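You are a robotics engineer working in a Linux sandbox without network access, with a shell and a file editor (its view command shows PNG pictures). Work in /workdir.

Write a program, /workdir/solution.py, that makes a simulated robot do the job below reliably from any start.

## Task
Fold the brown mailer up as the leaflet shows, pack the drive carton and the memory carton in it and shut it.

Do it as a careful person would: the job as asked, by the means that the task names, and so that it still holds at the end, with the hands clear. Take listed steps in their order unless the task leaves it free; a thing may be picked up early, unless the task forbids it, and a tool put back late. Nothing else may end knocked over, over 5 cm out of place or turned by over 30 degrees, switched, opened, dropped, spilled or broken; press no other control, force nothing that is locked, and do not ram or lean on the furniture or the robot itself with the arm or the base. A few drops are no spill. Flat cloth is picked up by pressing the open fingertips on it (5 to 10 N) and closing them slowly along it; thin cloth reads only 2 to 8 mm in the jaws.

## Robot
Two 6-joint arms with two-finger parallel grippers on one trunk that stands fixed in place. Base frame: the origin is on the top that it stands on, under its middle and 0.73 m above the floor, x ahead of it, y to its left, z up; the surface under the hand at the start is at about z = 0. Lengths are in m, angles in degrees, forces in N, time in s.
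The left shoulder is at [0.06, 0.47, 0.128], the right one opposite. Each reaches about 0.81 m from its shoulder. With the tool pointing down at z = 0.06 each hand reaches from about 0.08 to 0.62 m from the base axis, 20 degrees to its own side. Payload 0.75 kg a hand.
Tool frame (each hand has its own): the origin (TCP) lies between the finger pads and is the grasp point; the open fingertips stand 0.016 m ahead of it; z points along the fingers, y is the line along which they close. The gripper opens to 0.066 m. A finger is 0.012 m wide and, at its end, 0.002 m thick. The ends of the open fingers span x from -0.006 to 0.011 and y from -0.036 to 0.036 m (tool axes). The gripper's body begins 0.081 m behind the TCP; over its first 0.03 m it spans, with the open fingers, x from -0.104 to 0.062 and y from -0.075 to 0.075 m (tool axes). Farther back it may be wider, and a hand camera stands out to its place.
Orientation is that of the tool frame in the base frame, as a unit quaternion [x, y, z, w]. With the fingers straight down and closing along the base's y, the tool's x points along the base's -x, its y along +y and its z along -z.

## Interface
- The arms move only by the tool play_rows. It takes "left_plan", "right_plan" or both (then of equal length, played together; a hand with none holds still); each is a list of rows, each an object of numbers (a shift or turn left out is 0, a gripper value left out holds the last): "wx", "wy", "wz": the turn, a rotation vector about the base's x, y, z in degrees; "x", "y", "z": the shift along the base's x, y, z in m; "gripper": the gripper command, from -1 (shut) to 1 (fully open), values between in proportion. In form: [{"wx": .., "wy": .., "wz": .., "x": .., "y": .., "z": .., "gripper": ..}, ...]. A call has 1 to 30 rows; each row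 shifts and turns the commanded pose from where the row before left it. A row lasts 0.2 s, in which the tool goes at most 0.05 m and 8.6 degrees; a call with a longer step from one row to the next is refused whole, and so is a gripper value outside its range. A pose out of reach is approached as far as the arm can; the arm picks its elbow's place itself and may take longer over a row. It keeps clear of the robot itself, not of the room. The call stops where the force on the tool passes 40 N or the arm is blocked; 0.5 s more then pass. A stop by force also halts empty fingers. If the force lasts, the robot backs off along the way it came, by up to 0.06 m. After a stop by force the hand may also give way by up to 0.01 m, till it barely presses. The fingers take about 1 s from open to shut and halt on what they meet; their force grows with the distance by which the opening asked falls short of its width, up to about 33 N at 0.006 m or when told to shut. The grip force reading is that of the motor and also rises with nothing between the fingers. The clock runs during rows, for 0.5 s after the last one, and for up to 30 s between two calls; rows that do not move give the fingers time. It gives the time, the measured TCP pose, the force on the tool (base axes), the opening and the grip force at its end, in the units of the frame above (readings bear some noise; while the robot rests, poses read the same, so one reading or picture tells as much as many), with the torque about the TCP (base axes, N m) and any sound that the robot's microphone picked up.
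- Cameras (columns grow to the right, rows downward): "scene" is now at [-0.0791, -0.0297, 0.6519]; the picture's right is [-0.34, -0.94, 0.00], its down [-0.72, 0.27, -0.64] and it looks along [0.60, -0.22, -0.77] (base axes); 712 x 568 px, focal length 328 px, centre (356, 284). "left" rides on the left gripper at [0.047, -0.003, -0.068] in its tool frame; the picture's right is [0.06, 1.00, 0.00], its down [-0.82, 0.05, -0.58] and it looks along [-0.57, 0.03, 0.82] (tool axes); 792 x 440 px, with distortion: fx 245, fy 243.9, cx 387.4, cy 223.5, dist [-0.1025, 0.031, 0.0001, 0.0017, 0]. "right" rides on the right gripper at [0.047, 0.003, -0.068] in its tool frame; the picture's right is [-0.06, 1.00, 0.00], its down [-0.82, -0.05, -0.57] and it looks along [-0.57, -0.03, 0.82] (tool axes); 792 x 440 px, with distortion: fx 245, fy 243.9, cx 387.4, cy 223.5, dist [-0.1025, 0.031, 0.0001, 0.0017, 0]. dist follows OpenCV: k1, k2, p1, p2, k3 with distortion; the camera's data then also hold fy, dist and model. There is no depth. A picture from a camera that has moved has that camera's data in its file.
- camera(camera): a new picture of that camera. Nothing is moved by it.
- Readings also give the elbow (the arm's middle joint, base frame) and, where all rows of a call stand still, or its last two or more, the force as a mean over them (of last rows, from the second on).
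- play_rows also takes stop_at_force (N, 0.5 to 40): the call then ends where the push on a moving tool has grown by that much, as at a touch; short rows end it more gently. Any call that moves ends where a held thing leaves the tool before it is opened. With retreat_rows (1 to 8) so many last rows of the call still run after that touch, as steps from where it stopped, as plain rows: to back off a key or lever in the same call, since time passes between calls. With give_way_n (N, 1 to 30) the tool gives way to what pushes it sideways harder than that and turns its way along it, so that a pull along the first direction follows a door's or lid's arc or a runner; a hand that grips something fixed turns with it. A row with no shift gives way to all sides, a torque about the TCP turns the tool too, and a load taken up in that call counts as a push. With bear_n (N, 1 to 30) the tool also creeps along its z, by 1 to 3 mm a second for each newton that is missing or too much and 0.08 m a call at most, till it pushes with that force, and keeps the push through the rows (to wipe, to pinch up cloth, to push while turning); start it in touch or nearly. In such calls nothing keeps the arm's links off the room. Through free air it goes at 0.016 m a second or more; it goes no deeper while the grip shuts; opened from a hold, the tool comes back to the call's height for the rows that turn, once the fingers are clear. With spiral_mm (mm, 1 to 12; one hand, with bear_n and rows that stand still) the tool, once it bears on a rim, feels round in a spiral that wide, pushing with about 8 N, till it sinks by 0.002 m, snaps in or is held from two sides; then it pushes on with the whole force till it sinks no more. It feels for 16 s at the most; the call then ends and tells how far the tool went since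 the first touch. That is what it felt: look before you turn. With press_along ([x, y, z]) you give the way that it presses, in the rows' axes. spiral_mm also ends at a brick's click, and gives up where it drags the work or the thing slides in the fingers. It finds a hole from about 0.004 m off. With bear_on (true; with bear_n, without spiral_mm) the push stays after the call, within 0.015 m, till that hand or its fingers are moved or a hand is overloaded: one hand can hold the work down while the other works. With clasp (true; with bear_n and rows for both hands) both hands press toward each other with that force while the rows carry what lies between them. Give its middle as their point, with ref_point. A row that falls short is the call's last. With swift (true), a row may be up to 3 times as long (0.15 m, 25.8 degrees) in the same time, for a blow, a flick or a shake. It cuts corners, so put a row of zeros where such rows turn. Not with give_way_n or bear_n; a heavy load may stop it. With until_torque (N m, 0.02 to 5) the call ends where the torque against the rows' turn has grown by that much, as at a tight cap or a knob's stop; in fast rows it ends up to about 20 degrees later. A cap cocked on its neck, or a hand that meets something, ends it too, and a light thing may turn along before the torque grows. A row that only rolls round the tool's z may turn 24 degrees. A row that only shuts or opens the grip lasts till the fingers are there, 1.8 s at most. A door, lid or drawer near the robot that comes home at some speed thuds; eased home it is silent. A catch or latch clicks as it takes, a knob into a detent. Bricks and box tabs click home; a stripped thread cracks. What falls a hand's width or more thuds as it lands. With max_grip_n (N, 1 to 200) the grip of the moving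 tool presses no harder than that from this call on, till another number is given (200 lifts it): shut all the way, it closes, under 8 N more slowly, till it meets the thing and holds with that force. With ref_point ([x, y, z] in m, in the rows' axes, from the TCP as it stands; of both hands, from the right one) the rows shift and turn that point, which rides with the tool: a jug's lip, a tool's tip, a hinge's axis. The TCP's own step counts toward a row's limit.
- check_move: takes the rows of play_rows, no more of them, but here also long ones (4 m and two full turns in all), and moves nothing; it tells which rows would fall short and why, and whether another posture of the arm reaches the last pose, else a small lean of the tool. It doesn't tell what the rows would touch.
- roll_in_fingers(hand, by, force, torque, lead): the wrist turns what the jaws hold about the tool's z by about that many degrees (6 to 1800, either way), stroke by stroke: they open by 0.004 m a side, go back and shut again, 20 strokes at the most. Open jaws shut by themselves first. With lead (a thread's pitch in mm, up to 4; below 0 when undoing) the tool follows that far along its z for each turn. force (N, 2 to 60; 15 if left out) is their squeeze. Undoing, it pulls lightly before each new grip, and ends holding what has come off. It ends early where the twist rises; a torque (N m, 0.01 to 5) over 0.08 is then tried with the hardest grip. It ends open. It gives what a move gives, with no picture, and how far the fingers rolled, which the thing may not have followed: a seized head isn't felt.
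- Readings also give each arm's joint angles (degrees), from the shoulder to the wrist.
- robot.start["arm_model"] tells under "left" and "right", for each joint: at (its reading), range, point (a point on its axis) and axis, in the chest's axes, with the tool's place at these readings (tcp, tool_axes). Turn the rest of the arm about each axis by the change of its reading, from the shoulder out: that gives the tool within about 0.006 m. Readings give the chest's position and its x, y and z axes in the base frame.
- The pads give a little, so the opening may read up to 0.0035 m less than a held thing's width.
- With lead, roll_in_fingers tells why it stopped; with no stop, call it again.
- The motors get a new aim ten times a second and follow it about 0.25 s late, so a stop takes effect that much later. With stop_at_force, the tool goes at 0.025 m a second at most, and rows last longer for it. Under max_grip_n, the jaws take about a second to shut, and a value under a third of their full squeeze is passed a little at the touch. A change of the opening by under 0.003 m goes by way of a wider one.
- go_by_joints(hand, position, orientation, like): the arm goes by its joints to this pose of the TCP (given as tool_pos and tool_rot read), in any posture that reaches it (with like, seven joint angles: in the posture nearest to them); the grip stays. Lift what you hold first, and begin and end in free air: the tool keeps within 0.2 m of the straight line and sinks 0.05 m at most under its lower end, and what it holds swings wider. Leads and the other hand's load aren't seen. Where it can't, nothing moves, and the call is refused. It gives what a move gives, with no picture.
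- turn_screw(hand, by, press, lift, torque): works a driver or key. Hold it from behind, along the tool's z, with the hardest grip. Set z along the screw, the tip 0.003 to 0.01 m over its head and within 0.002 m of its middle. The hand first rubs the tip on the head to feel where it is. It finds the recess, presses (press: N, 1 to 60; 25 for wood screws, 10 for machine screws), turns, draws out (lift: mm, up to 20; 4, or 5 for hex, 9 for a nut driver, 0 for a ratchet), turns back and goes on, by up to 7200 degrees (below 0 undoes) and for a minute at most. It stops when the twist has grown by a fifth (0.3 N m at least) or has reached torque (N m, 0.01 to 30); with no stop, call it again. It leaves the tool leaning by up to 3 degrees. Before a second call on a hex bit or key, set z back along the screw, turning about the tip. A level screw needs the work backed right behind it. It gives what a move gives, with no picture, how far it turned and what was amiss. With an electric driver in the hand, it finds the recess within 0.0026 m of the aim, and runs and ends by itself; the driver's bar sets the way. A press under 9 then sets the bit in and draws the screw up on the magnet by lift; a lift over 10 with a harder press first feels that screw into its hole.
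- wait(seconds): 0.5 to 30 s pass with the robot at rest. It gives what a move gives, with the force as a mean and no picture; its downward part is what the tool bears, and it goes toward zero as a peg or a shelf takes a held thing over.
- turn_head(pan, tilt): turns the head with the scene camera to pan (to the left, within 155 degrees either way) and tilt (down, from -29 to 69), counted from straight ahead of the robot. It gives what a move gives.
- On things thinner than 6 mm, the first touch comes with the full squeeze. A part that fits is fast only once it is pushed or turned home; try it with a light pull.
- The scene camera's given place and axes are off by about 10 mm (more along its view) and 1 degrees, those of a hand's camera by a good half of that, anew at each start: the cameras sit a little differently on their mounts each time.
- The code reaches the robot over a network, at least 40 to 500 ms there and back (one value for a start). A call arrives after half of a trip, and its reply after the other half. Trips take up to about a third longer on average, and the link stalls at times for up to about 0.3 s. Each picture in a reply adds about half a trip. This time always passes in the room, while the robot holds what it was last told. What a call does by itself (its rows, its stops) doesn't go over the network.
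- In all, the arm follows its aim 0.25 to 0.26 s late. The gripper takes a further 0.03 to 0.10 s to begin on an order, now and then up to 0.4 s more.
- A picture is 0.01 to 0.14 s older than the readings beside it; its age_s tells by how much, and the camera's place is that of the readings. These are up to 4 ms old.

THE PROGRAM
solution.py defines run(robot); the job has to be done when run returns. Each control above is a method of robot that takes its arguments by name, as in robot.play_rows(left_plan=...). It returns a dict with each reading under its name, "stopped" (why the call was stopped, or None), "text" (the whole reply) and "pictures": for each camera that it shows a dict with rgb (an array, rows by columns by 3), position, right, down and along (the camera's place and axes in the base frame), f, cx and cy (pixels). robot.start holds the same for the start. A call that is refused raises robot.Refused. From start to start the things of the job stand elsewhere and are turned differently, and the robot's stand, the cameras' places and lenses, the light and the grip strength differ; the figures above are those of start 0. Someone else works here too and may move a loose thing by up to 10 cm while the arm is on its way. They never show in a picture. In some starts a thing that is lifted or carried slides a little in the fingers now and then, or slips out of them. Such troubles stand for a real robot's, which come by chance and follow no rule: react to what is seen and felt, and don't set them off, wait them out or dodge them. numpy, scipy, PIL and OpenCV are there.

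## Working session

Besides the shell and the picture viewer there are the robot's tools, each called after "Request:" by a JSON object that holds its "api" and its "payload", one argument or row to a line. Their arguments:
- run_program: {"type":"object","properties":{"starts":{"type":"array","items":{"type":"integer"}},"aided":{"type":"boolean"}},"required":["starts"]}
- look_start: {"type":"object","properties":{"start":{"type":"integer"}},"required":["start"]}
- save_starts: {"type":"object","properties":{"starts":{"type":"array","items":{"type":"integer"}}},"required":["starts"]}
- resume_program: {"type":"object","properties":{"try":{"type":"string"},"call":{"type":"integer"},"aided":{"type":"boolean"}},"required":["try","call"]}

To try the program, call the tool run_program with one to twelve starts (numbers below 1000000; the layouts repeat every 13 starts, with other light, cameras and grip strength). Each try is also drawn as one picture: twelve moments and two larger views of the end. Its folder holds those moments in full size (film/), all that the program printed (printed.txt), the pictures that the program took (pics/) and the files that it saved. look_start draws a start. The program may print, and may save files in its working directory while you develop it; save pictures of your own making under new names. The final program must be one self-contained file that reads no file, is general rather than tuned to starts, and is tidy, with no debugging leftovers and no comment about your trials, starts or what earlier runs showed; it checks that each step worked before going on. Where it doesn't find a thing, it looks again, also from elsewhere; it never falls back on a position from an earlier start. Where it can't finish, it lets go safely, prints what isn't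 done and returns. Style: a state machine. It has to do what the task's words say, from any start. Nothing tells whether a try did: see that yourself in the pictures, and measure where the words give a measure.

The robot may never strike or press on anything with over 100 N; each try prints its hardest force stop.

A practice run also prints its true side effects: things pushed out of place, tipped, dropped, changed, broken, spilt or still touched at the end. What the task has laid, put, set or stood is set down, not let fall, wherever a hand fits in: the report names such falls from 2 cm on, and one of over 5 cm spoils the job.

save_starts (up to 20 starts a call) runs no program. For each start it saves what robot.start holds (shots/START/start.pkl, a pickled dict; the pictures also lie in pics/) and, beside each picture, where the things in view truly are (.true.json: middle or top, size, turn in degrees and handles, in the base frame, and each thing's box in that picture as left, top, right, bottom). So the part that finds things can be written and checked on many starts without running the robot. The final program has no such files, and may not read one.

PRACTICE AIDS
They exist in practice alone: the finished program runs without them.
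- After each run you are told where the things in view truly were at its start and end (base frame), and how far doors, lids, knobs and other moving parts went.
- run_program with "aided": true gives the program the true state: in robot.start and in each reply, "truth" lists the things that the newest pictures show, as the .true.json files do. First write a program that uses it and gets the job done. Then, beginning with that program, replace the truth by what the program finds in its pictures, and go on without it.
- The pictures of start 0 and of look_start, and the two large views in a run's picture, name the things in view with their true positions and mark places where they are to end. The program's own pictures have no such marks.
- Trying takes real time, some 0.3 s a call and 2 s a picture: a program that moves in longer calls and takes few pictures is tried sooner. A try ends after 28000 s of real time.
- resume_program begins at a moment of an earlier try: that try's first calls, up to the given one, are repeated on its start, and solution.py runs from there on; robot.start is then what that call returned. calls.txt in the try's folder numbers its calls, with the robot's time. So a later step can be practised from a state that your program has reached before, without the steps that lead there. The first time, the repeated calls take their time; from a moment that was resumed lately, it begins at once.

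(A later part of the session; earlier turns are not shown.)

```bash
cd /workdir; ls -R runs/002_start0; cat runs/002_start0/calls.txt; grep -v "^{'name" runs/002_start0/printed.txt | head -70
```

```text
runs/002_start0:
calls.txt
film
film.png
pics
printed.txt
solution.py

runs/002_start0/film:
00_0s.png
01_0s.png
02_3s.png
03_3s.png
04_7s.png
05_7s.png
06_10s.png
07_10s.png
08_12s.png
09_12s.png
10_12s.png
11_12s.png

runs/002_start0/pics:
000_left.json
000_left.png
000_right.json
000_right.png
000_scene.json
000_scene.png
002_scene.json
002_scene.png
004_scene.json
004_scene.png
006_scene.json
006_scene.png
008_scene.json
008_scene.png
1 2.5 s turn_head
2 2.7 s camera
3 7.2 s turn_head
4 7.4 s camera
5 10.3 s turn_head
6 10.5 s camera
7 11.8 s turn_head
8 11.9 s camera
dict_keys(['stopped', 'text', 'clock', 'left_tool_pos', 'left_tool_rot', 'left_wrist_force', 'left_ft_torque', 'left_opening', 'left_grasp_force', 'left_joint angles', 'left_elbow', 'right_tool_pos', 'right_tool_rot', 'right_wrist_force', 'right_ft_torque', 'right_opening', 'right_grasp_force', 'right_joint angles', 'right_elbow', 'chest position', 'chest axes', 'head pan, tilt', 'truth', 'pictures', 'arm_model'])
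clock: 2.5
left_tool_pos: [0.3532, 0.0287, 0.2042]
left_tool_rot: [0.001, 1.0, 0.008, -0.005]
left_wrist_force: [10.4, -15.4, 8.1]
left_ft_torque: [0.3, 0.31, 0.0]
left_opening: 0.0659
left_grasp_force: 0.1
left_joint angles: [56.4, 44.0, 0.0, 26.2, 0.0, 110.9, 56.3]
left_elbow: [0.1998, 0.263, 0.303]
right_tool_pos: [0.3325, -0.2546, 0.2812]
right_tool_rot: [0.0, 1.0, -0.004, -0.004]
right_wrist_force: [1.6, 1.4, 2.4]
right_ft_torque: [-0.14, 0.06, -0.01]
right_opening: 0.066
right_grasp_force: 0.0
right_joint angles: [38.3, -1.1, 0.0, 81.2, 0.0, 100.5, 38.3]
right_elbow: [0.0996, -0.4377, 0.4283]
chest position: [0.0001, -0.0001, 0.1281]
chest axes: [[1.0, 0.0, 0.0], [0.0, 1.0, 0.0], [0.0, 0.0, 1.0]]
head pan, tilt: [-140.0, 68.8] dict_keys([])
taken dict_keys(['scene'])
clock: 7.2
left_tool_pos: [0.3532, 0.0288, 0.2039]
left_tool_rot: [0.001, 1.0, 0.009, -0.005]
left_wrist_force: [6.8, -9.4, 5.2]
left_ft_torque: [0.2, 0.23, -0.01]
left_opening: 0.0659
left_grasp_force: 0.1
left_joint angles: [56.4, 44.0, 0.0, 26.4, 0.0, 110.8, 56.3]
left_elbow: [0.201, 0.2605, 0.3016]
right_tool_pos: [0.3325, -0.2547, 0.2812]
right_tool_rot: [0.0, 1.0, -0.004, -0.004]
right_wrist_force: [2.3, 1.0, 2.2]
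right_ft_torque: [-0.11, 0.05, -0.04]
right_opening: 0.066
right_grasp_force: 0.1
right_joint angles: [38.3, -1.1, 0.0, 81.2, 0.0, 100.5, 38.3]
right_elbow: [0.0996, -0.4377, 0.4283]
chest position: [0.0001, -0.0001, 0.1281]
chest axes: [[1.0, 0.0, 0.0], [0.0, 1.0, 0.0], [0.0, 0.0, 1.0]]
head pan, tilt: [149.9, 68.8] dict_keys([])
taken dict_keys(['scene'])
clock: 10.3
left_tool_pos: [0.3532, 0.0288, 0.2038]
left_tool_rot: [0.001, 1.0, 0.009, -0.005]
left_wrist_force: [4.7, -7.9, 3.2]
left_ft_torque: [0.17, 0.22, -0.04]
left_opening: 0.0659
left_grasp_force: 0.1
left_joint angles: [56.4, 44.0, 0.0, 26.4, 0.0, 110.8, 56.2]
left_elbow: [0.201, 0.2605, 0.3016]
right_tool_pos: [0.3325, -0.2547, 0.2812]
right_tool_rot: [0.0, 1.0, -0.004, -0.004]
right_wrist_force: [0.5, 1.7, 0.9]
right_ft_torque: [-0.1, 0.01, -0.02]
right_opening: 0.066
right_grasp_force: 0.0
right_joint angles: [38.3, -1.1, 0.0, 81.2, 0.0, 100.5, 38.3]
right_elbow: [0.0996, -0.4377, 0.4283]
chest position: [0.0001, -0.0001, 0.1281]
chest axes: [[1.0, 0.0, 0.0], [0.0, 1.0, 0.0], [0.0, 0.0, 1.0]]
head pan, tilt: [0.1, 60.1] dict_keys([])
taken dict_keys(['scene'])
clock: 11.8
left_tool_pos: [0.3532, 0.0288, 0.2038]
left_tool_rot: [0.001, 1.0, 0.009, -0.005]
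left_wrist_force: [4.8, -6.7, 3.0]
left_ft_torque: [0.14, 0.2, 0.0]
left_opening: 0.0659
```

View /workdir/runs/002_start0/film.png

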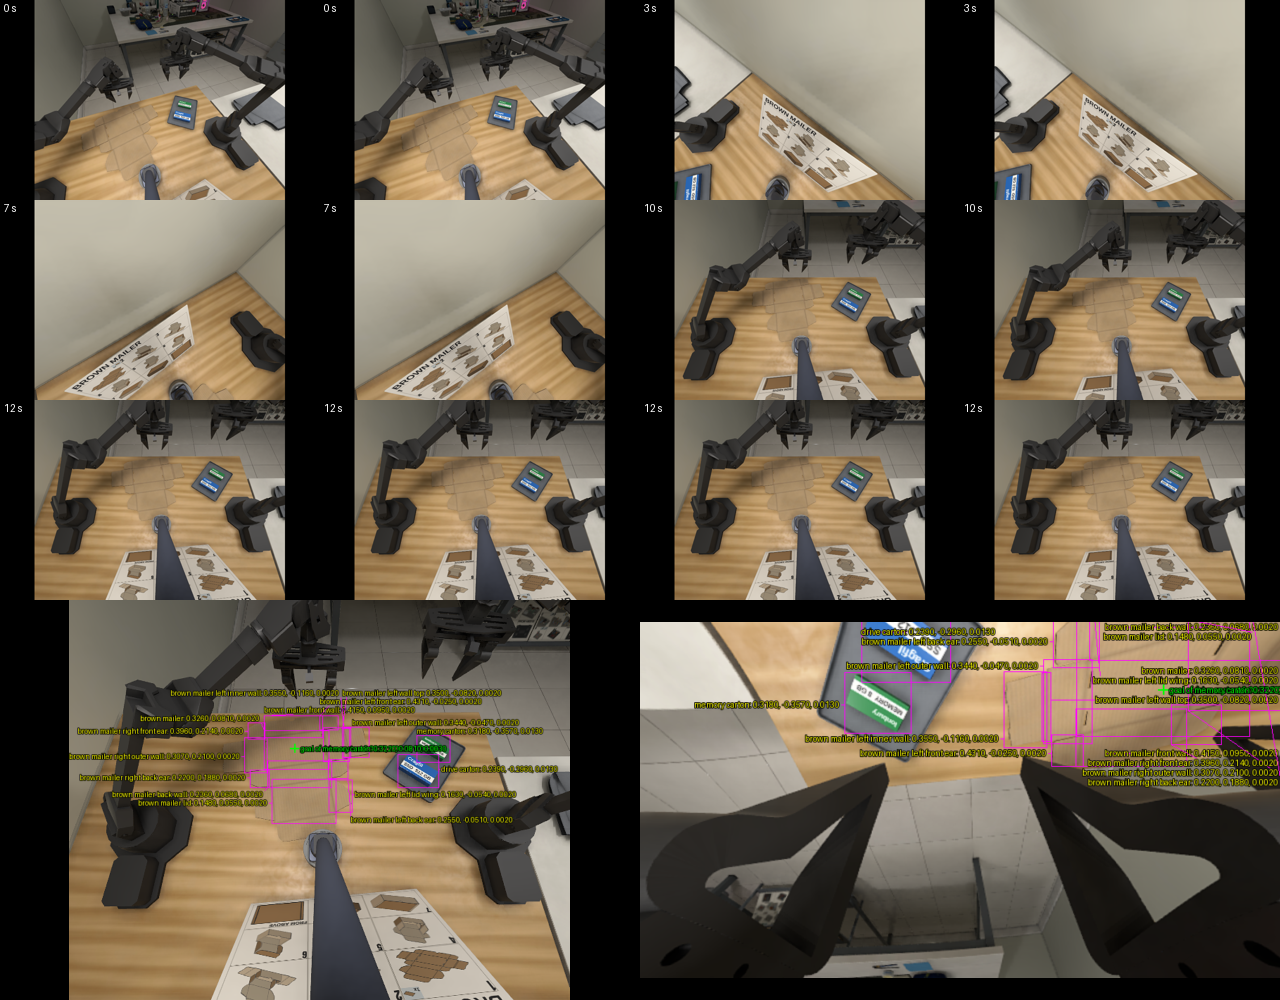

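View /workdir/runs/002_start0/pics/002_scene.png

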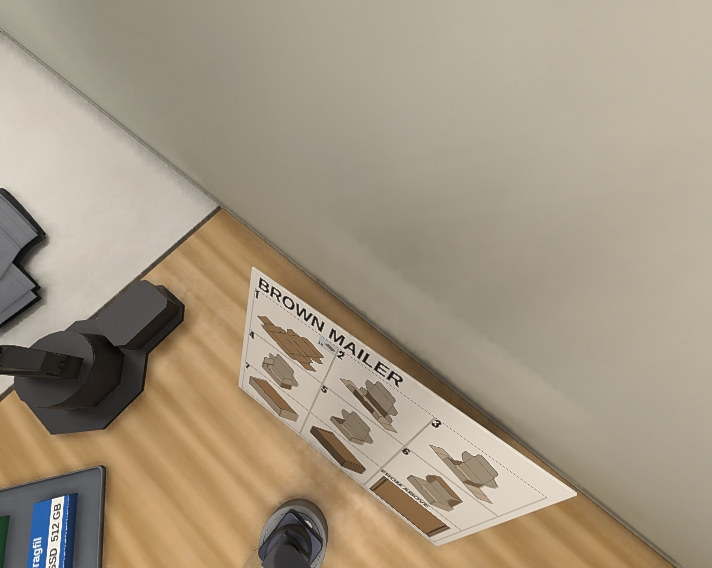

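```bash
cd /workdir; cat runs/002_start0/pics/00[2468]_scene.json
```

```text
{"position": [-0.207, -0.0394, 0.628], "right": [-0.643, 0.7659, 0.0], "down": [0.7142, 0.5995, -0.3612], "along": [-0.2767, -0.2323, -0.9325], "f": 327.7, "cx": 356.0, "cy": 284.0, "age_s": 0.053}{"position": [-0.2131, 0.0308, 0.6281], "right": [0.502, 0.8649, 0.0], "down": [0.8063, -0.468, -0.3619], "along": [-0.313, 0.1816, -0.9322], "f": 327.7, "cx": 356.0, "cy": 284.0, "age_s": 0.044}{"position": [-0.086, 0.0001, 0.6384], "right": [0.0009, -1.0, 0.0], "down": [-0.8667, -0.0008, -0.4988], "along": [0.4988, 0.0005, -0.8667], "f": 327.7, "cx": 356.0, "cy": 284.0, "age_s": 0.045}{"position": [-0.0986, 0.0, 0.6282], "right": [0.0009, -1.0, 0.0], "down": [-0.9316, -0.0008, -0.3634], "along": [0.3634, 0.0003, -0.9316], "f": 327.7, "cx": 356.0, "cy": 284.0, "age_s": 0.052}
```

```bash
mkdir -p /workdir/dev; cd /workdir/dev; cat > kin.py <<'EOF'
import numpy as np, pickle
from scipy.spatial.transform import Rotation as Rot
from scipy.optimize import least_squares
M=pickle.load(open('/workdir/shots/0/start.pkl','rb'))['arm_model']
CH=np.array([0,0,0.128])
IDX=[0,1,3,4,5,6]
def fk(h,q,allp=False):
    m=M[h]; R=np.eye(3); t=np.zeros(3); pts=[]
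    for k,i in enumerate(IDX):
        a=np.array(m['axis'][i]); a/=np.linalg.norm(a); p=np.array(m['point'][i])+CH
        pts.append(R@p+t)
        Ri=Rot.from_rotvec(a*np.radians(q[k]-m['at'][i])).as_matrix()
        t=R@(p-Ri@p)+t; R=R@Ri
    P=R@(np.array(m['tcp'])+CH)+t; RR=R@np.array(m['tool_axes']).T
    if allp: return P,RR,pts
    return P,RR
def lim(h): return np.array([M[h]['range'][i] for i in IDX])
def ik(h,p,R,q0=None):
    L=lim(h)
    if q0 is None: q0=[M[h]['at'][i] for i in IDX]
    def f(q):
        P,RR=fk(h,q); return np.r_[(P-p)*10,Rot.from_matrix(RR@R.T).as_rotvec()]
    s=least_squares(f,np.clip(q0,L[:,0]+.1,L[:,1]-.1),bounds=(L[:,0],L[:,1]))
    return s.x,np.linalg.norm(s.fun)
def frame(z,x):
    z=np.array(z,float); z/=np.linalg.norm(z); x=np.array(x,float); x-=z*(x@z); x/=np.linalg.norm(x)
    return np.c_[x,np.cross(z,x),z]
if __name__=='__main__':
    np.set_printoptions(precision=4,suppress=True)
    for h in ['left','right']:
        P,R,pts=fk(h,[0,0,90,0,0,0],True); print(h,P,'\n',R,'\n',np.array(pts))
    for p,z in [((0.10,-0.08,0.14),(-0.55,0.3,-0.8)),((0.06,-0.1,0.2),(-0.5,0.3,-0.8)),((0.03,-0.07,0.12),(-0.55,0.3,-0.75))]:
        R=frame(z,(0,0,-1)); q,e=ik('right',np.array(p),R); print(q,e,Rot.from_matrix(R).as_quat(), R@[-0.57,0,0.82], p+R@[0.047,0,-0.068])
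EOF
python3 kin.py
```

```text
left [0.6192 0.47   0.4283] 
 [[ 0.0008 -0.0001  1.    ]
 [-0.0007  1.      0.0001]
 [-1.     -0.0007  0.0009]] 
 [[0.06   0.47   0.08  ]
 [0.06   0.47   0.128 ]
 [0.1195 0.47   0.4281]
 [0.3195 0.4701 0.4281]
 [0.4195 0.47   0.4281]
 [0.5242 0.47   0.4281]]
right [ 0.6192 -0.47    0.4283] 
 [[ 0.0009  0.      1.    ]
 [ 0.0008  1.     -0.    ]
 [-1.      0.0007  0.0009]] 
 [[ 0.06   -0.47    0.08  ]
 [ 0.06   -0.47    0.128 ]
 [ 0.1195 -0.47    0.428 ]
 [ 0.3195 -0.47    0.428 ]
 [ 0.4195 -0.47    0.4281]
 [ 0.5242 -0.47    0.4281]]
[  65.902     5.717   108.58     41.3285   68.3965 -102.2653] 5.743017895177479e-13 [ 0.916  -0.2336 -0.316  -0.0806] [-0.8378  0.457  -0.2942] [ 0.1693 -0.1178  0.1646]
[ 71.9527  -4.867  108.4944  37.2208  71.4471 -87.7976] 8.959654398465914e-15 [ 0.9163 -0.2538 -0.2985 -0.0827] [-0.8091  0.4855 -0.3269] [ 0.1269 -0.1401  0.2273]
[ 76.3338   5.3908 114.1479  46.5165  58.5202 -99.7183] 2.0305056309124692e-11 [ 0.9109 -0.2323 -0.3304 -0.0843] [-0.8455  0.4612 -0.2639] [ 0.0999 -0.1081  0.1421]
```

```bash
cd /workdir; cat > solution.py <<'EOF'
import numpy as np
def run(robot):
    for p in [(0.10,-0.08,0.16),(0.02,-0.10,0.17),(0.02,0.0,0.22),(0.02,-0.1,0.25)]:
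        try:
            r=robot.go_by_joints(hand='right',position=list(p),orientation=[ 0.9109,-0.2323,-0.3304,-0.0843])
            print(r['text'])
        except robot.Refused as e:
            print('refused',e); continue
        r=robot.camera(camera='right')
    r=robot.camera(camera='scene')
EOF
```

```text
(no output)
```

Request:
{"api": "run_program", "payload": {
  "starts": [0]
}}

```text
start 0: the program ran to its end; ended at 7 s after 9 calls; force stops 0; side effects: none; picture: runs/003_start0/film.png
truly, at the start (base frame, m): brown mailer middle [0.326, 0.081, 0.002], turned 98.0 degrees; drive carton middle [0.239, -0.296, 0.013], turned -128.0 degrees; brown mailer inside top [0.322, 0.081, 0.003], turned 98.0 degrees; memory carton middle [0.318, -0.357, 0.013], turned -128.0 degrees; brown mailer left outer wall middle [0.344, -0.047, 0.002], turned to -0.0 degrees (shut 90.0, open 0.0); brown mailer front wall middle [0.415, 0.095, 0.002], turned to 0.0 degrees (shut 90.0, open 0.0); brown mailer left front ear middle [0.431, -0.025, 0.002], turned to -0.0 degrees (shut 90.0, open 0.0); brown mailer left wall top middle [0.35, -0.082, 0.002], turned to 0.0 degrees (shut 90.0, open 0.0); brown mailer back wall middle [0.236, 0.068, 0.002], turned to -0.0 degrees (shut 90.0, open 0.0); brown mailer left back ear middle [0.255, -0.051, 0.002], turned to 0.0 degrees (shut 90.0, open 0.0); brown mailer left inner wall middle [0.355, -0.116, 0.002], turned to 0.0 degrees (shut 90.0, open 0.0); brown mailer right outer wall middle [0.307, 0.21, 0.002], turned to -0.0 degrees (shut 90.0, open 0.0); brown mailer right front ear middle [0.396, 0.214, 0.002], turned to -0.0 degrees (shut 90.0, open 0.0); brown mailer left lid wing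 middle [0.163, -0.054, 0.002], turned to 0.0 degrees (shut 90.0, open 0.0); brown mailer lid middle [0.148, 0.055, 0.002], turned to -0.0 degrees (shut 90.0, open 0.0); brown mailer right back ear middle [0.22, 0.188, 0.002], turned to 0.0 degrees (shut 90.0, open 0.0)
truly, at the end (base frame, m): brown mailer middle [0.326, 0.081, 0.002], turned 98.0 degrees; drive carton middle [0.239, -0.296, 0.013], turned -128.0 degrees; brown mailer inside top [0.322, 0.081, 0.003], turned 98.0 degrees; memory carton middle [0.318, -0.357, 0.013], turned -128.0 degrees; brown mailer left outer wall middle [0.344, -0.047, 0.002], turned to -0.0 degrees (shut 90.0, open 0.0); brown mailer front wall middle [0.415, 0.095, 0.002], turned to 0.0 degrees (shut 90.0, open 0.0); brown mailer left front ear middle [0.431, -0.025, 0.002], turned to -0.0 degrees (shut 90.0, open 0.0); brown mailer left wall top middle [0.35, -0.082, 0.002], turned to 0.0 degrees (shut 90.0, open 0.0); brown mailer back wall middle [0.236, 0.068, 0.002], turned to -0.0 degrees (shut 90.0, open 0.0); brown mailer left back ear middle [0.255, -0.051, 0.002], turned to 0.0 degrees (shut 90.0, open 0.0); brown mailer left inner wall middle [0.355, -0.116, 0.002], turned to 0.0 degrees (shut 90.0, open 0.0); brown mailer right outer wall middle [0.307, 0.21, 0.002], turned to -0.0 degrees (shut 90.0, open 0.0); brown mailer right front ear middle [0.396, 0.214, 0.002], turned to -0.0 degrees (shut 90.0, open 0.0); mailer leaflet middle [-0.21, -0.036, 0.133], turned 94.0 degrees; brown mailer tuck flap middle [0.064, 0.043, 0.002], turned to -0.0 degrees (shut 90.0, open 0.0); brown mailer left lid wing middle [0.163, -0.054, 0.002], turned to 0.0 degrees (shut 90.0, open 0.0)
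truly, parts that move: brown mailer left outer wall turns from 90 (shut) to 0 (open) degrees: -0 at the start, -0 to -0 on the way, -0 at the end; brown mailer front wall turns from 90 (shut) to 0 (open) degrees: 0 at the start, 0 to 0 on the way, 0 at the end; brown mailer left front ear turns from 90 (shut) to 0 (open) degrees: -0 at the start, -0 to -0 on the way, -0 at the end; brown mailer left wall top turns from 90 (shut) to 0 (open) degrees: 0 at the start, 0 to 0 on the way, 0 at the end; brown mailer back wall turns from 90 (shut) to 0 (open) degrees: -0 at the start, -0 to -0 on the way, -0 at the end; brown mailer left back ear turns from 90 (shut) to 0 (open) degrees: 0 at the start, 0 to 0 on the way, 0 at the end; brown mailer left inner wall turns from 90 (shut) to 0 (open) degrees: 0 at the start, 0 to 0 on the way, 0 at the end; brown mailer right outer wall turns from 90 (shut) to 0 (open) degrees: -0 at the start, -0 to -0 on the way, -0 at the end
 0.0
right_joint angles: [64.9, 4.7, 0.0, 106.8, 42.0, 71.7, -101.4]
right_elbow: [0.0938, -0.394, 0.4217]
chest position: [0.0001, -0.0001, 0.1281]
chest axes: [[1.0, 0.0, 0.0], [0.0, 1.0, 0.0], [0.0, 0.0, 1.0]]
head pan, tilt: [-20.2, 50.4]
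clock: 3.9
left_tool_pos: [0.3532, 0.0288, 0.2056]
left_tool_rot: [0.001, 1.0, 0.006, -0.005]
left_wrist_force: [-2.8, 5.6, -3.6]
left_ft_torque: [-0.29, -0.28, 0.03]
left_opening: 0.0659
left_grasp_force: 0.1
left_joint angles: [56.4, 44.0, 0.0, 25.9, 0.1, 111.0, 56.3]
left_elbow: [0.1998, 0.263, 0.303]
right_tool_pos: [0.0222, -0.0992, 0.1591]
right_tool_rot: [0.912, -0.234, -0.329, -0.07]
right_wrist_force: [4.9, 13.3, 0.8]
right_ft_torque: [-0.27, -0.01, 0.31]
right_opening: 0.066
right_grasp_force: 0.1
right_joint angles: [76.5, -2.3, 0.0, 115.1, 43.0, 64.5, -93.1]
right_elbow: [0.0707, -0.4246, 0.4276]
chest position: [0.0001, -0.0001, 0.1281]
chest axes: [[1.0, 0.0, 0.0], [0.0, 1.0, 0.0], [0.0, 0.0, 1.0]]
head pan, tilt: [-20.2, 50.4]
clock: 5.5
left_tool_pos: [0.3533, 0.0288, 0.2057]
left_tool_rot: [0.001, 1.0, 0.006, -0.005]
left_wrist_force: [-2.2, 2.7, -1.0]
left_ft_torque: [-0.22, -0.21, 0.05]
left_opening: 0.0659
left_grasp_force: 0.0
left_joint angles: [56.4, 44.0, 0.0, 25.9, 0.1, 111.0, 56.3]
left_elbow: [0.1998, 0.263, 0.303]
right_tool_pos: [0.021, -0.0018, 0.2136]
right_tool_rot: [0.911, -0.235, -0.329, -0.079]
right_wrist_force: [-2.5, -14.8, -5.7]
right_ft_torque: [0.32, -0.01, -0.24]
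right_opening: 0.066
right_grasp_force: 0.0
right_joint angles: [79.8, 11.5, 0.0, 86.7, 39.5, 72.5, -80.5]
right_elbow: [0.0833, -0.3564, 0.4097]
chest position: [0.0001, -0.0001, 0.1281]
chest axes: [[1.0, 0.0, 0.0], [0.0, 1.0, 0.0], [0.0, 0.0, 1.0]]
head pan, tilt: [-20.2, 50.4]
clock: 7.0
left_tool_pos: [0.3533, 0.0289, 0.2057]
left_tool_rot: [0.001, 1.0, 0.006, -0.005]
left_wrist_force: [-4.4, 5.4, -3.3]
left_ft_torque: [-0.23, -0.25, 0.04]
left_opening: 0.0659
left_grasp_force: 0.2
left_joint angles: [56.4, 44.1, 0.0, 25.8, 0.1, 111.0, 56.3]
left_elbow: [0.1998, 0.263, 0.303]
right_tool_pos: [0.0207, -0.095, 0.2396]
right_tool_rot: [0.911, -0.237, -0.33, -0.072]
right_wrist_force: [2.1, 13.5, 2.6]
right_ft_torque: [0.32, -0.03, -0.26]
right_opening: 0.066
right_grasp_force: 0.0
right_joint angles: [76.9, -5.9, 0.0, 103.3, 39.5, 75.5, -81.8]
right_elbow: [0.0655, -0.4401, 0.4315]
chest position: [0.0001, -0.0001, 0.1281]
chest axes: [[1.0, 0.0, 0.0], [0.0, 1.0, 0.0], [0.0, 0.0, 1.0]]
head pan, tilt: [-20.2, 50.4]
```

```bash
cd /workdir; ls runs/003_start0/pics; python3 -c "
from PIL import Image
W=Image.new('RGB',(792*2,440*2))
for j,n in enumerate([2,4,6,8]): W.paste(Image.open(f'runs/003_start0/pics/00{n}_right.png'),(792*(j%2),440*(j//2)))
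W.save('pics/a.png')"
```

```text
000_left.json
000_left.png
000_right.json
000_right.png
000_scene.json
000_scene.png
002_right.json
002_right.png
004_right.json
004_right.png
007_right.json
007_right.png
009_right.json
009_right.png
010_scene.json
010_scene.pngTraceback (most recent call last):
  File "<string>", line 4, in <module>
    for j,n in enumerate([2,4,6,8]): W.paste(Image.open(f'runs/003_start0/pics/00{n}_right.png'),(792*(j%2),440*(j//2)))
                                             ~~~~~~~~~~^^^^^^^^^^^^^^^^^^^^^^^^^^^^^^^^^^^^^^^^^
    fp = builtins.open(filename, "rb")
FileNotFoundError: [Errno 2] No such file or directory: 'runs/003_start0/pics/006_right.png'
```

View /workdir/pics/a.png

```text
The path /workdir/pics/a.png does not exist. Please provide a valid path.
```

```bash
cd /workdir; python3 -c "
from PIL import Image
W=Image.new('RGB',(792*2,440*2))
for j,n in enumerate([2,4,7,9]): W.paste(Image.open(f'runs/003_start0/pics/00{n}_right.png'),(792*(j%2),440*(j//2)))
W.save('pics/a.png')"
```

```text
(no output)
```

View /workdir/pics/a.png

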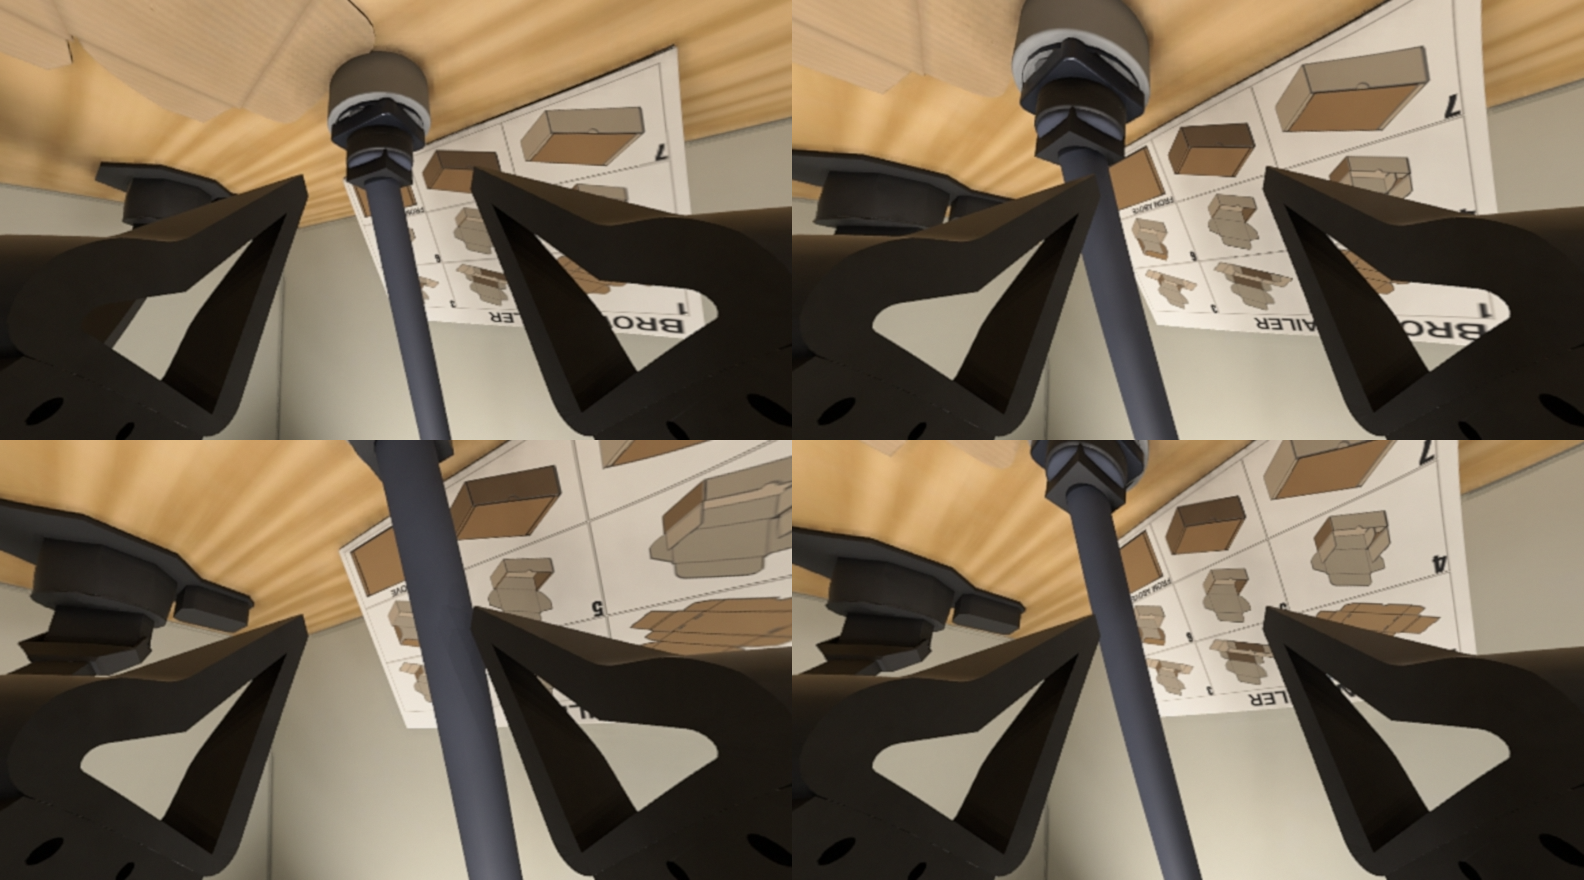

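```bash
cd /workdir/dev; python3 - <<'EOF'
from kin import *
np.set_printoptions(precision=4,suppress=True)
out=[]
for h,p,z in [('right',(-0.10,-0.14,0.12),(-0.8,0.25,-0.5)),('right',(-0.12,-0.14,0.19),(-0.8,0.25,-0.4)),('right',(-0.13,-0.10,0.23),(-0.8,0.45,-0.4)),('right',(-0.11,-0.09,0.12),(-0.7,0.5,-0.5)),
   ('left',(-0.12,0.10,0.12),(-0.8,-0.3,-0.5)),('left',(-0.14,0.10,0.21),(-0.8,-0.3,-0.4))]:
    R=frame(z,(0,0,-1)); q,e=ik(h,np.array(p),R,[110,0,100,40*(1 if h=='right' else 1),60,-90]); print(q,e)
    out.append((h,p,list(map(float,Rot.from_matrix(R).as_quat().round(4)))))
open('../solution.py','w').write(f'''
def run(robot):
    for h,p,q in {out}:
        try:
            if h=='left' and p[2]<0.15:
                robot.go_by_joints(hand='right',position=[0.1,-0.25,0.25],orientation=[0,1,0,0])
                robot.go_by_joints(hand=h,position=[0.05,0.15,0.2],orientation=q)
            r=robot.go_by_joints(hand=h,position=list(p),orientation=q)
        except robot.Refused as e:
            print('refused',e); continue
        r=robot.camera(camera=h)
''')
EOF
```

```text
[  89.2539    0.1429  133.1199   75.9666   57.9823 -124.6346] 6.440004805435726e-15
[  91.6669   -7.3357  128.9386   75.9448   61.548  -113.7017] 2.0480161204815624e-12
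[  96.2158   -9.6039  124.0243   79.0512   49.3958 -102.724 ] 1.7633126283271977e-09
[  96.0443    0.8143  132.77     92.7181   40.3283 -123.1696] 9.991161313729233e-12
[  93.4503    5.2631  126.6906   79.8199   53.1964 -121.9904] 3.109438034917019e-10
[  95.7179   -3.5503  120.6381   76.4503   56.6238 -107.0919] 5.005076289369419e-15
```

Request:
{"api": "run_program", "payload": {
  "starts": [0]
}}

```text
start 0: the program ran to its end; ended at 16 s after 14 calls; force stops 0; side effects: none; picture: runs/004_start0/film.png
truly, at the start (base frame, m): brown mailer middle [0.326, 0.081, 0.002], turned 98.0 degrees; drive carton middle [0.239, -0.296, 0.013], turned -128.0 degrees; brown mailer inside top [0.322, 0.081, 0.003], turned 98.0 degrees; memory carton middle [0.318, -0.357, 0.013], turned -128.0 degrees; brown mailer left outer wall middle [0.344, -0.047, 0.002], turned to -0.0 degrees (shut 90.0, open 0.0); brown mailer front wall middle [0.415, 0.095, 0.002], turned to 0.0 degrees (shut 90.0, open 0.0); brown mailer left front ear middle [0.431, -0.025, 0.002], turned to -0.0 degrees (shut 90.0, open 0.0); brown mailer left wall top middle [0.35, -0.082, 0.002], turned to 0.0 degrees (shut 90.0, open 0.0); brown mailer back wall middle [0.236, 0.068, 0.002], turned to -0.0 degrees (shut 90.0, open 0.0); brown mailer left back ear middle [0.255, -0.051, 0.002], turned to 0.0 degrees (shut 90.0, open 0.0); brown mailer left inner wall middle [0.355, -0.116, 0.002], turned to 0.0 degrees (shut 90.0, open 0.0); brown mailer right outer wall middle [0.307, 0.21, 0.002], turned to -0.0 degrees (shut 90.0, open 0.0); brown mailer right front ear middle [0.396, 0.214, 0.002], turned to -0.0 degrees (shut 90.0, open 0.0); brown mailer left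 lid wing middle [0.163, -0.054, 0.002], turned to 0.0 degrees (shut 90.0, open 0.0); brown mailer lid middle [0.148, 0.055, 0.002], turned to -0.0 degrees (shut 90.0, open 0.0); brown mailer right back ear middle [0.22, 0.188, 0.002], turned to 0.0 degrees (shut 90.0, open 0.0)
truly, at the end (base frame, m): brown mailer middle [0.326, 0.081, 0.002], turned 98.0 degrees; drive carton middle [0.239, -0.296, 0.013], turned -128.0 degrees; brown mailer inside top [0.322, 0.081, 0.003], turned 98.0 degrees; memory carton middle [0.318, -0.357, 0.013], turned -128.0 degrees; mailer leaflet middle [-0.21, -0.036, 0.133], turned 94.0 degrees; brown mailer tuck flap middle [0.064, 0.043, 0.002], turned to -0.0 degrees (shut 90.0, open 0.0); order tray middle [0.278, -0.326, 0.006], turned -128.0 degrees; brown mailer left lid wing middle [0.163, -0.054, 0.002], turned to 0.0 degrees (shut 90.0, open 0.0); brown mailer right lid wing middle [0.131, 0.164, 0.002], turned to 0.0 degrees (shut 90.0, open 0.0); brown mailer lid middle [0.148, 0.055, 0.002], turned to -0.0 degrees (shut 90.0, open 0.0); brown mailer left back ear middle [0.255, -0.051, 0.002], turned to 0.0 degrees (shut 90.0, open 0.0); brown mailer left inner wall middle [0.355, -0.116, 0.002], turned to 0.0 degrees (shut 90.0, open 0.0); brown mailer left wall top middle [0.35, -0.082, 0.002], turned to 0.0 degrees (shut 90.0, open 0.0); brown mailer left outer wall middle [0.344, -0.047, 0.002], turned to -0.0 degrees (shut 90.0, open 0.0); brown mailer right back ear middle [0.22, 0.188, 0.002], turned to 0.0 degrees (shut 90.0, open 0.0); brown mailer back wall middle [0.236, 0.068, 0.002], turned to -0.0 degrees (shut 90.0, open 0.0)
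truly, parts that move: brown mailer left outer wall turns from 90 (shut) to 0 (open) degrees: -0 at the start, -0 to -0 on the way, -0 at the end; brown mailer front wall turns from 90 (shut) to 0 (open) degrees: 0 at the start, 0 to 0 on the way, 0 at the end; brown mailer left front ear turns from 90 (shut) to 0 (open) degrees: -0 at the start, -0 to -0 on the way, -0 at the end; brown mailer left wall top turns from 90 (shut) to 0 (open) degrees: 0 at the start, 0 to 0 on the way, 0 at the end; brown mailer back wall turns from 90 (shut) to 0 (open) degrees: -0 at the start, -0 to -0 on the way, -0 at the end; brown mailer left back ear turns from 90 (shut) to 0 (open) degrees: 0 at the start, 0 to 0 on the way, 0 at the end; brown mailer left inner wall turns from 90 (shut) to 0 (open) degrees: 0 at the start, 0 to 0 on the way, 0 at the end; brown mailer right outer wall turns from 90 (shut) to 0 (open) degrees: -0 at the start, -0 to -0 on the way, -0 at the end
```

```bash
cd /workdir; python3 -c "
from PIL import Image
import glob
fs=sorted(glob.glob('runs/004_start0/pics/*.png'))[3:]
W=Image.new('RGB',(792*2,440*3))
for j,n in enumerate(fs): W.paste(Image.open(n).rotate(180),(792*(j%2),440*(j//2)))
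W.save('pics/a.png')"
```

```text
(no output)
```

View /workdir/pics/a.png

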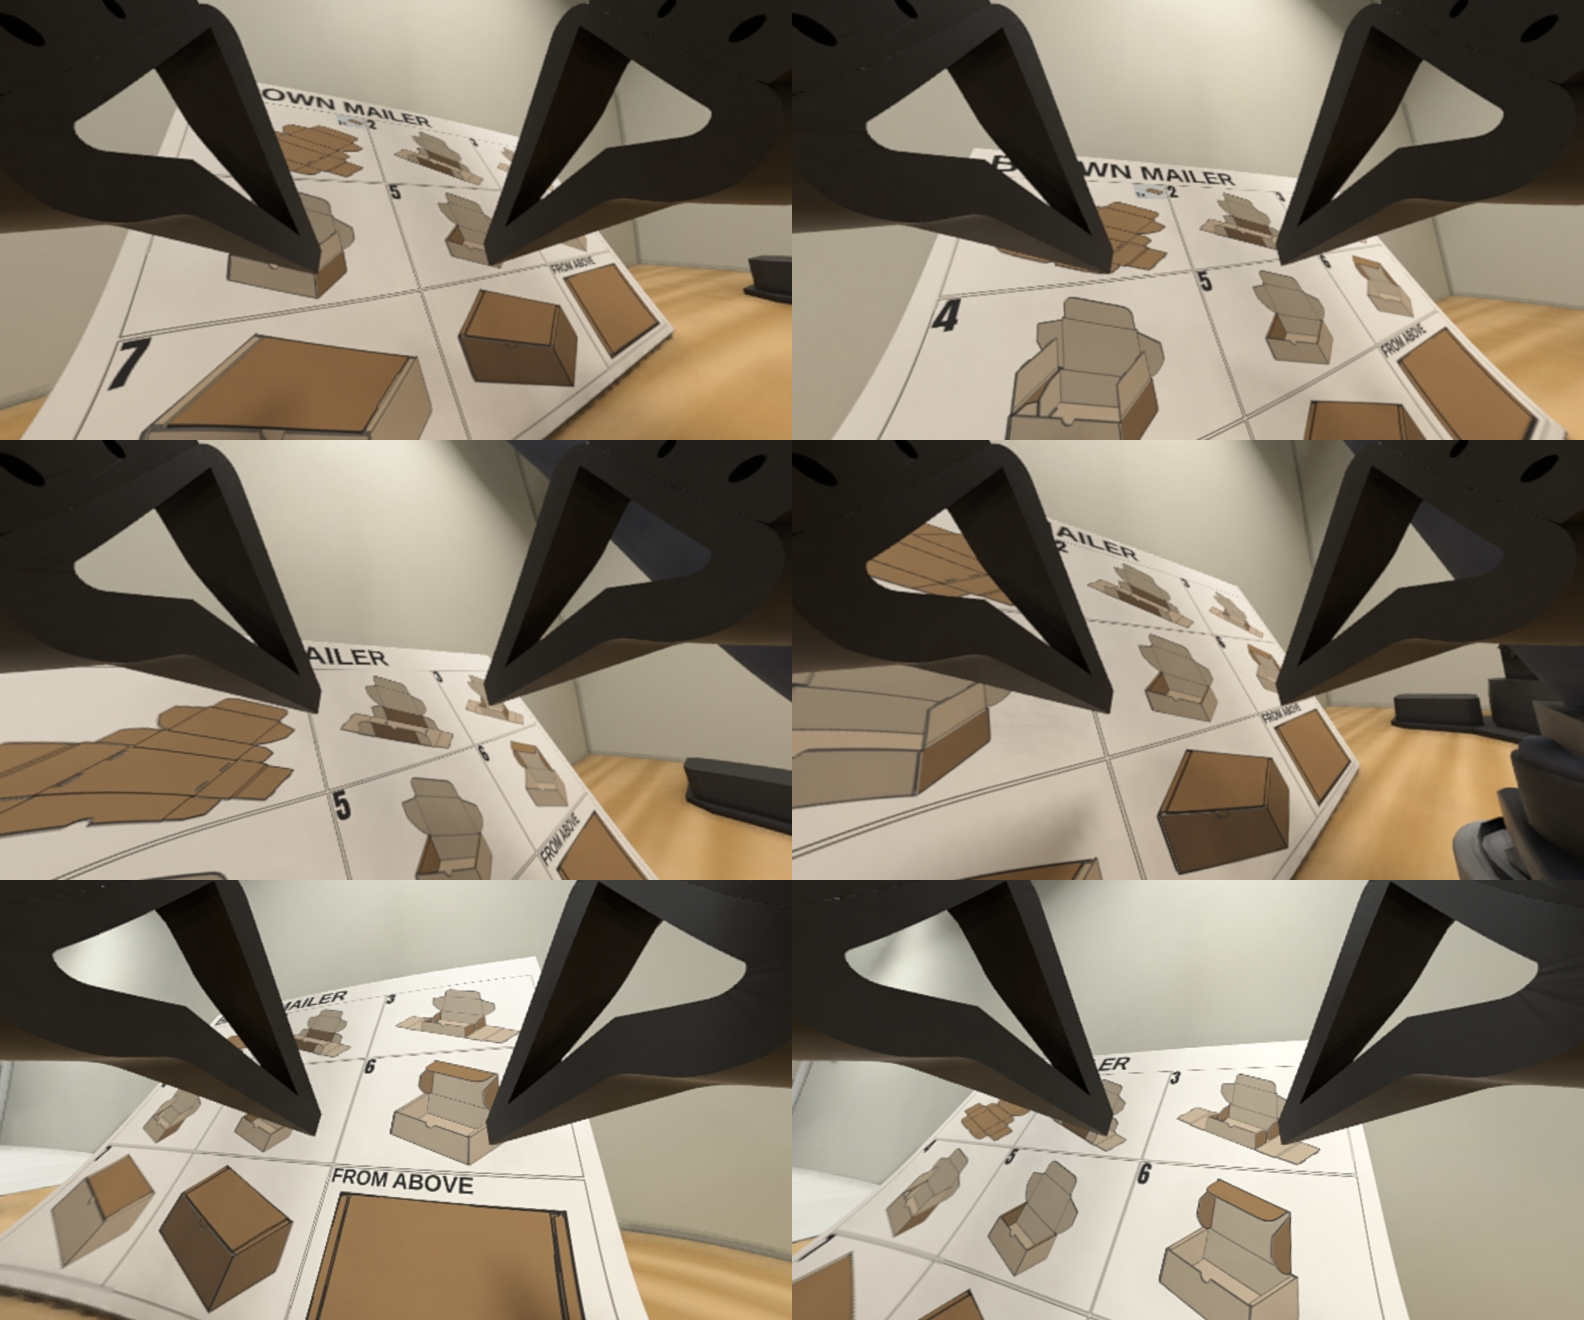

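```bash
cd /workdir/dev; cat > geo.py <<'EOF'
import json,numpy as np,collections
np.set_printoptions(precision=4,suppress=True)
acc=collections.defaultdict(list)
POSE={}
for i in range(13):
    seen={}
    for c in ['scene','left','right']:
        for t in json.load(open(f'../shots/{i}/pics/000_{c}.true.json'))['things']: seen[t['name']]=t
    c=np.array(seen['brown mailer']['centre'][:2])
    v=np.zeros(2)
    for a,b in [('front wall','back wall'),('front wall','lid')]:
        if 'brown mailer '+a in seen and 'brown mailer '+b in seen: v+=np.array(seen['brown mailer '+a]['centre'][:2])-seen['brown mailer '+b]['centre'][:2]
    for a,b in [('right outer wall','left outer wall'),('right front ear','left front ear')]:
        if 'brown mailer '+a in seen and 'brown mailer '+b in seen:
            d=np.array(seen['brown mailer '+a]['centre'][:2])-seen['brown mailer '+b]['centre'][:2]; v+=[d[1],-d[0]]
    a=np.arctan2(v[1],v[0]); R=np.array([[np.cos(a),-np.sin(a)],[np.sin(a),np.cos(a)]])
    POSE[i]=(c[0],c[1],a)
    for n,t in seen.items():
        if 'pivot' in t:
            acc[n].append(np.r_[(t['centre'][:2]-c)@R,(t['pivot'][:2]-c)@R,(t.get('handles',[[np.nan]*3])[0][:2]-c)@R])
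if __name__=='__main__':
    for n,v in acc.items(): print(n[13:].ljust(18),len(v),np.mean(v,0))
    print({k:(v[0],v[1],round(np.degrees(v[2]),1)) for k,v in POSE.items()})
EOF
python3 geo.py | sed 's/np.float64//g'
cat > rect.py <<'EOF'
import numpy as np,cv2,json,pickle
def project(cam,P):
    d=P-np.array(cam['position']); z=d@np.array(cam['along']); x=d@np.array(cam['right'])/z; y=d@np.array(cam['down'])/z
    if 'dist' in cam:
        k1,k2,p1,p2,k3=cam['dist']; r=x*x+y*y; s=1+k1*r+k2*r*r+k3*r**3
        x,y=x*s+2*p1*x*y+p2*(r+2*x*x),y*s+p1*(r+2*y*y)+2*p2*x*y
    return np.stack([cam['f']*x+cam['cx'],cam.get('fy',cam['f'])*y+cam['cy']],-1)
def top(cam,rgb,pose,xr=(-.33,.16),yr=(-.27,.27),res=.0005,z=.003):
    X,Y=np.meshgrid(np.arange(xr[1],xr[0],-res),np.arange(yr[1],yr[0],-res),indexing='ij')
    c,s=np.cos(pose[2]),np.sin(pose[2])
    P=np.stack([pose[0]+c*X-s*Y,pose[1]+s*X+c*Y,X*0+z],-1)
    uv=project(cam,P).astype(np.float32)
    return cv2.remap(rgb,uv[...,0],uv[...,1],cv2.INTER_CUBIC)
if __name__=='__main__':
    from geo import POSE
    d=pickle.load(open('../shots/2/start.pkl','rb'))['pictures']['scene']
    cv2.imwrite('../pics/a.png',top(d,d['rgb'],POSE[2])[...,::-1])
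EOF
python3 rect.py
```

```text
left outer wall    13 [-0.0002 -0.1299  0.     -0.098      nan     nan]
front wall         8 [0.0902 0.0003 0.0588 0.0003    nan    nan]
left front ear     13 [ 0.0891 -0.1211  0.0912 -0.0947  0.0852 -0.1418]
left wall top      13 [-0.0001 -0.1648 -0.0002 -0.1611     nan     nan]
back wall          9 [-0.0907  0.0003 -0.059   0.0003     nan     nan]
left back ear      12 [-0.0892 -0.1211 -0.0914 -0.0947 -0.0853 -0.1416]
left inner wall    12 [-0.0001 -0.1989  0.     -0.1679 -0.     -0.2221]
right outer wall   12 [-0.0002  0.1302 -0.0001  0.0986     nan     nan]
right front ear    11 [0.0892 0.1213 0.0912 0.0951 0.0851 0.142 ]
left lid wing      8 [-0.1805 -0.11   -0.1781 -0.0868 -0.1925 -0.133 ]
lid                8 [-0.1798  0.0002 -0.1221  0.0002     nan     nan]
right back ear     9 [-0.0891  0.1213 -0.0913  0.0951 -0.0855  0.142 ]
right inner wall   5 [-0.0003  0.1992 -0.0003  0.1684 -0.0004  0.2225]
right wall top     7 [ 0.0001  0.1651 -0.0002  0.1614     nan     nan]
tuck flap          1 [-0.2647  0.0003 -0.2363  0.0006 -0.2839  0.0003]
{0: ((0.326), (0.081), (8.4)), 1: ((0.221), (0.018), (-32.1)), 2: ((0.324), (0.054), (-15.9)), 3: ((0.349), (0.031), (18.6)), 4: ((0.24), (0.087), (3.2)), 5: ((0.293), (0.042), (18.6)), 6: ((0.252), (0.035), (38.6)), 7: ((0.337), (0.013), (11.5)), 8: ((0.331), (0.002), (-7.7)), 9: ((0.237), (0.065), (24.6)), 10: ((0.331), (0.054), (-2.5)), 11: ((0.255), (0.075), (-20.2)), 12: ((0.215), (0.014), (13.2))}
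```

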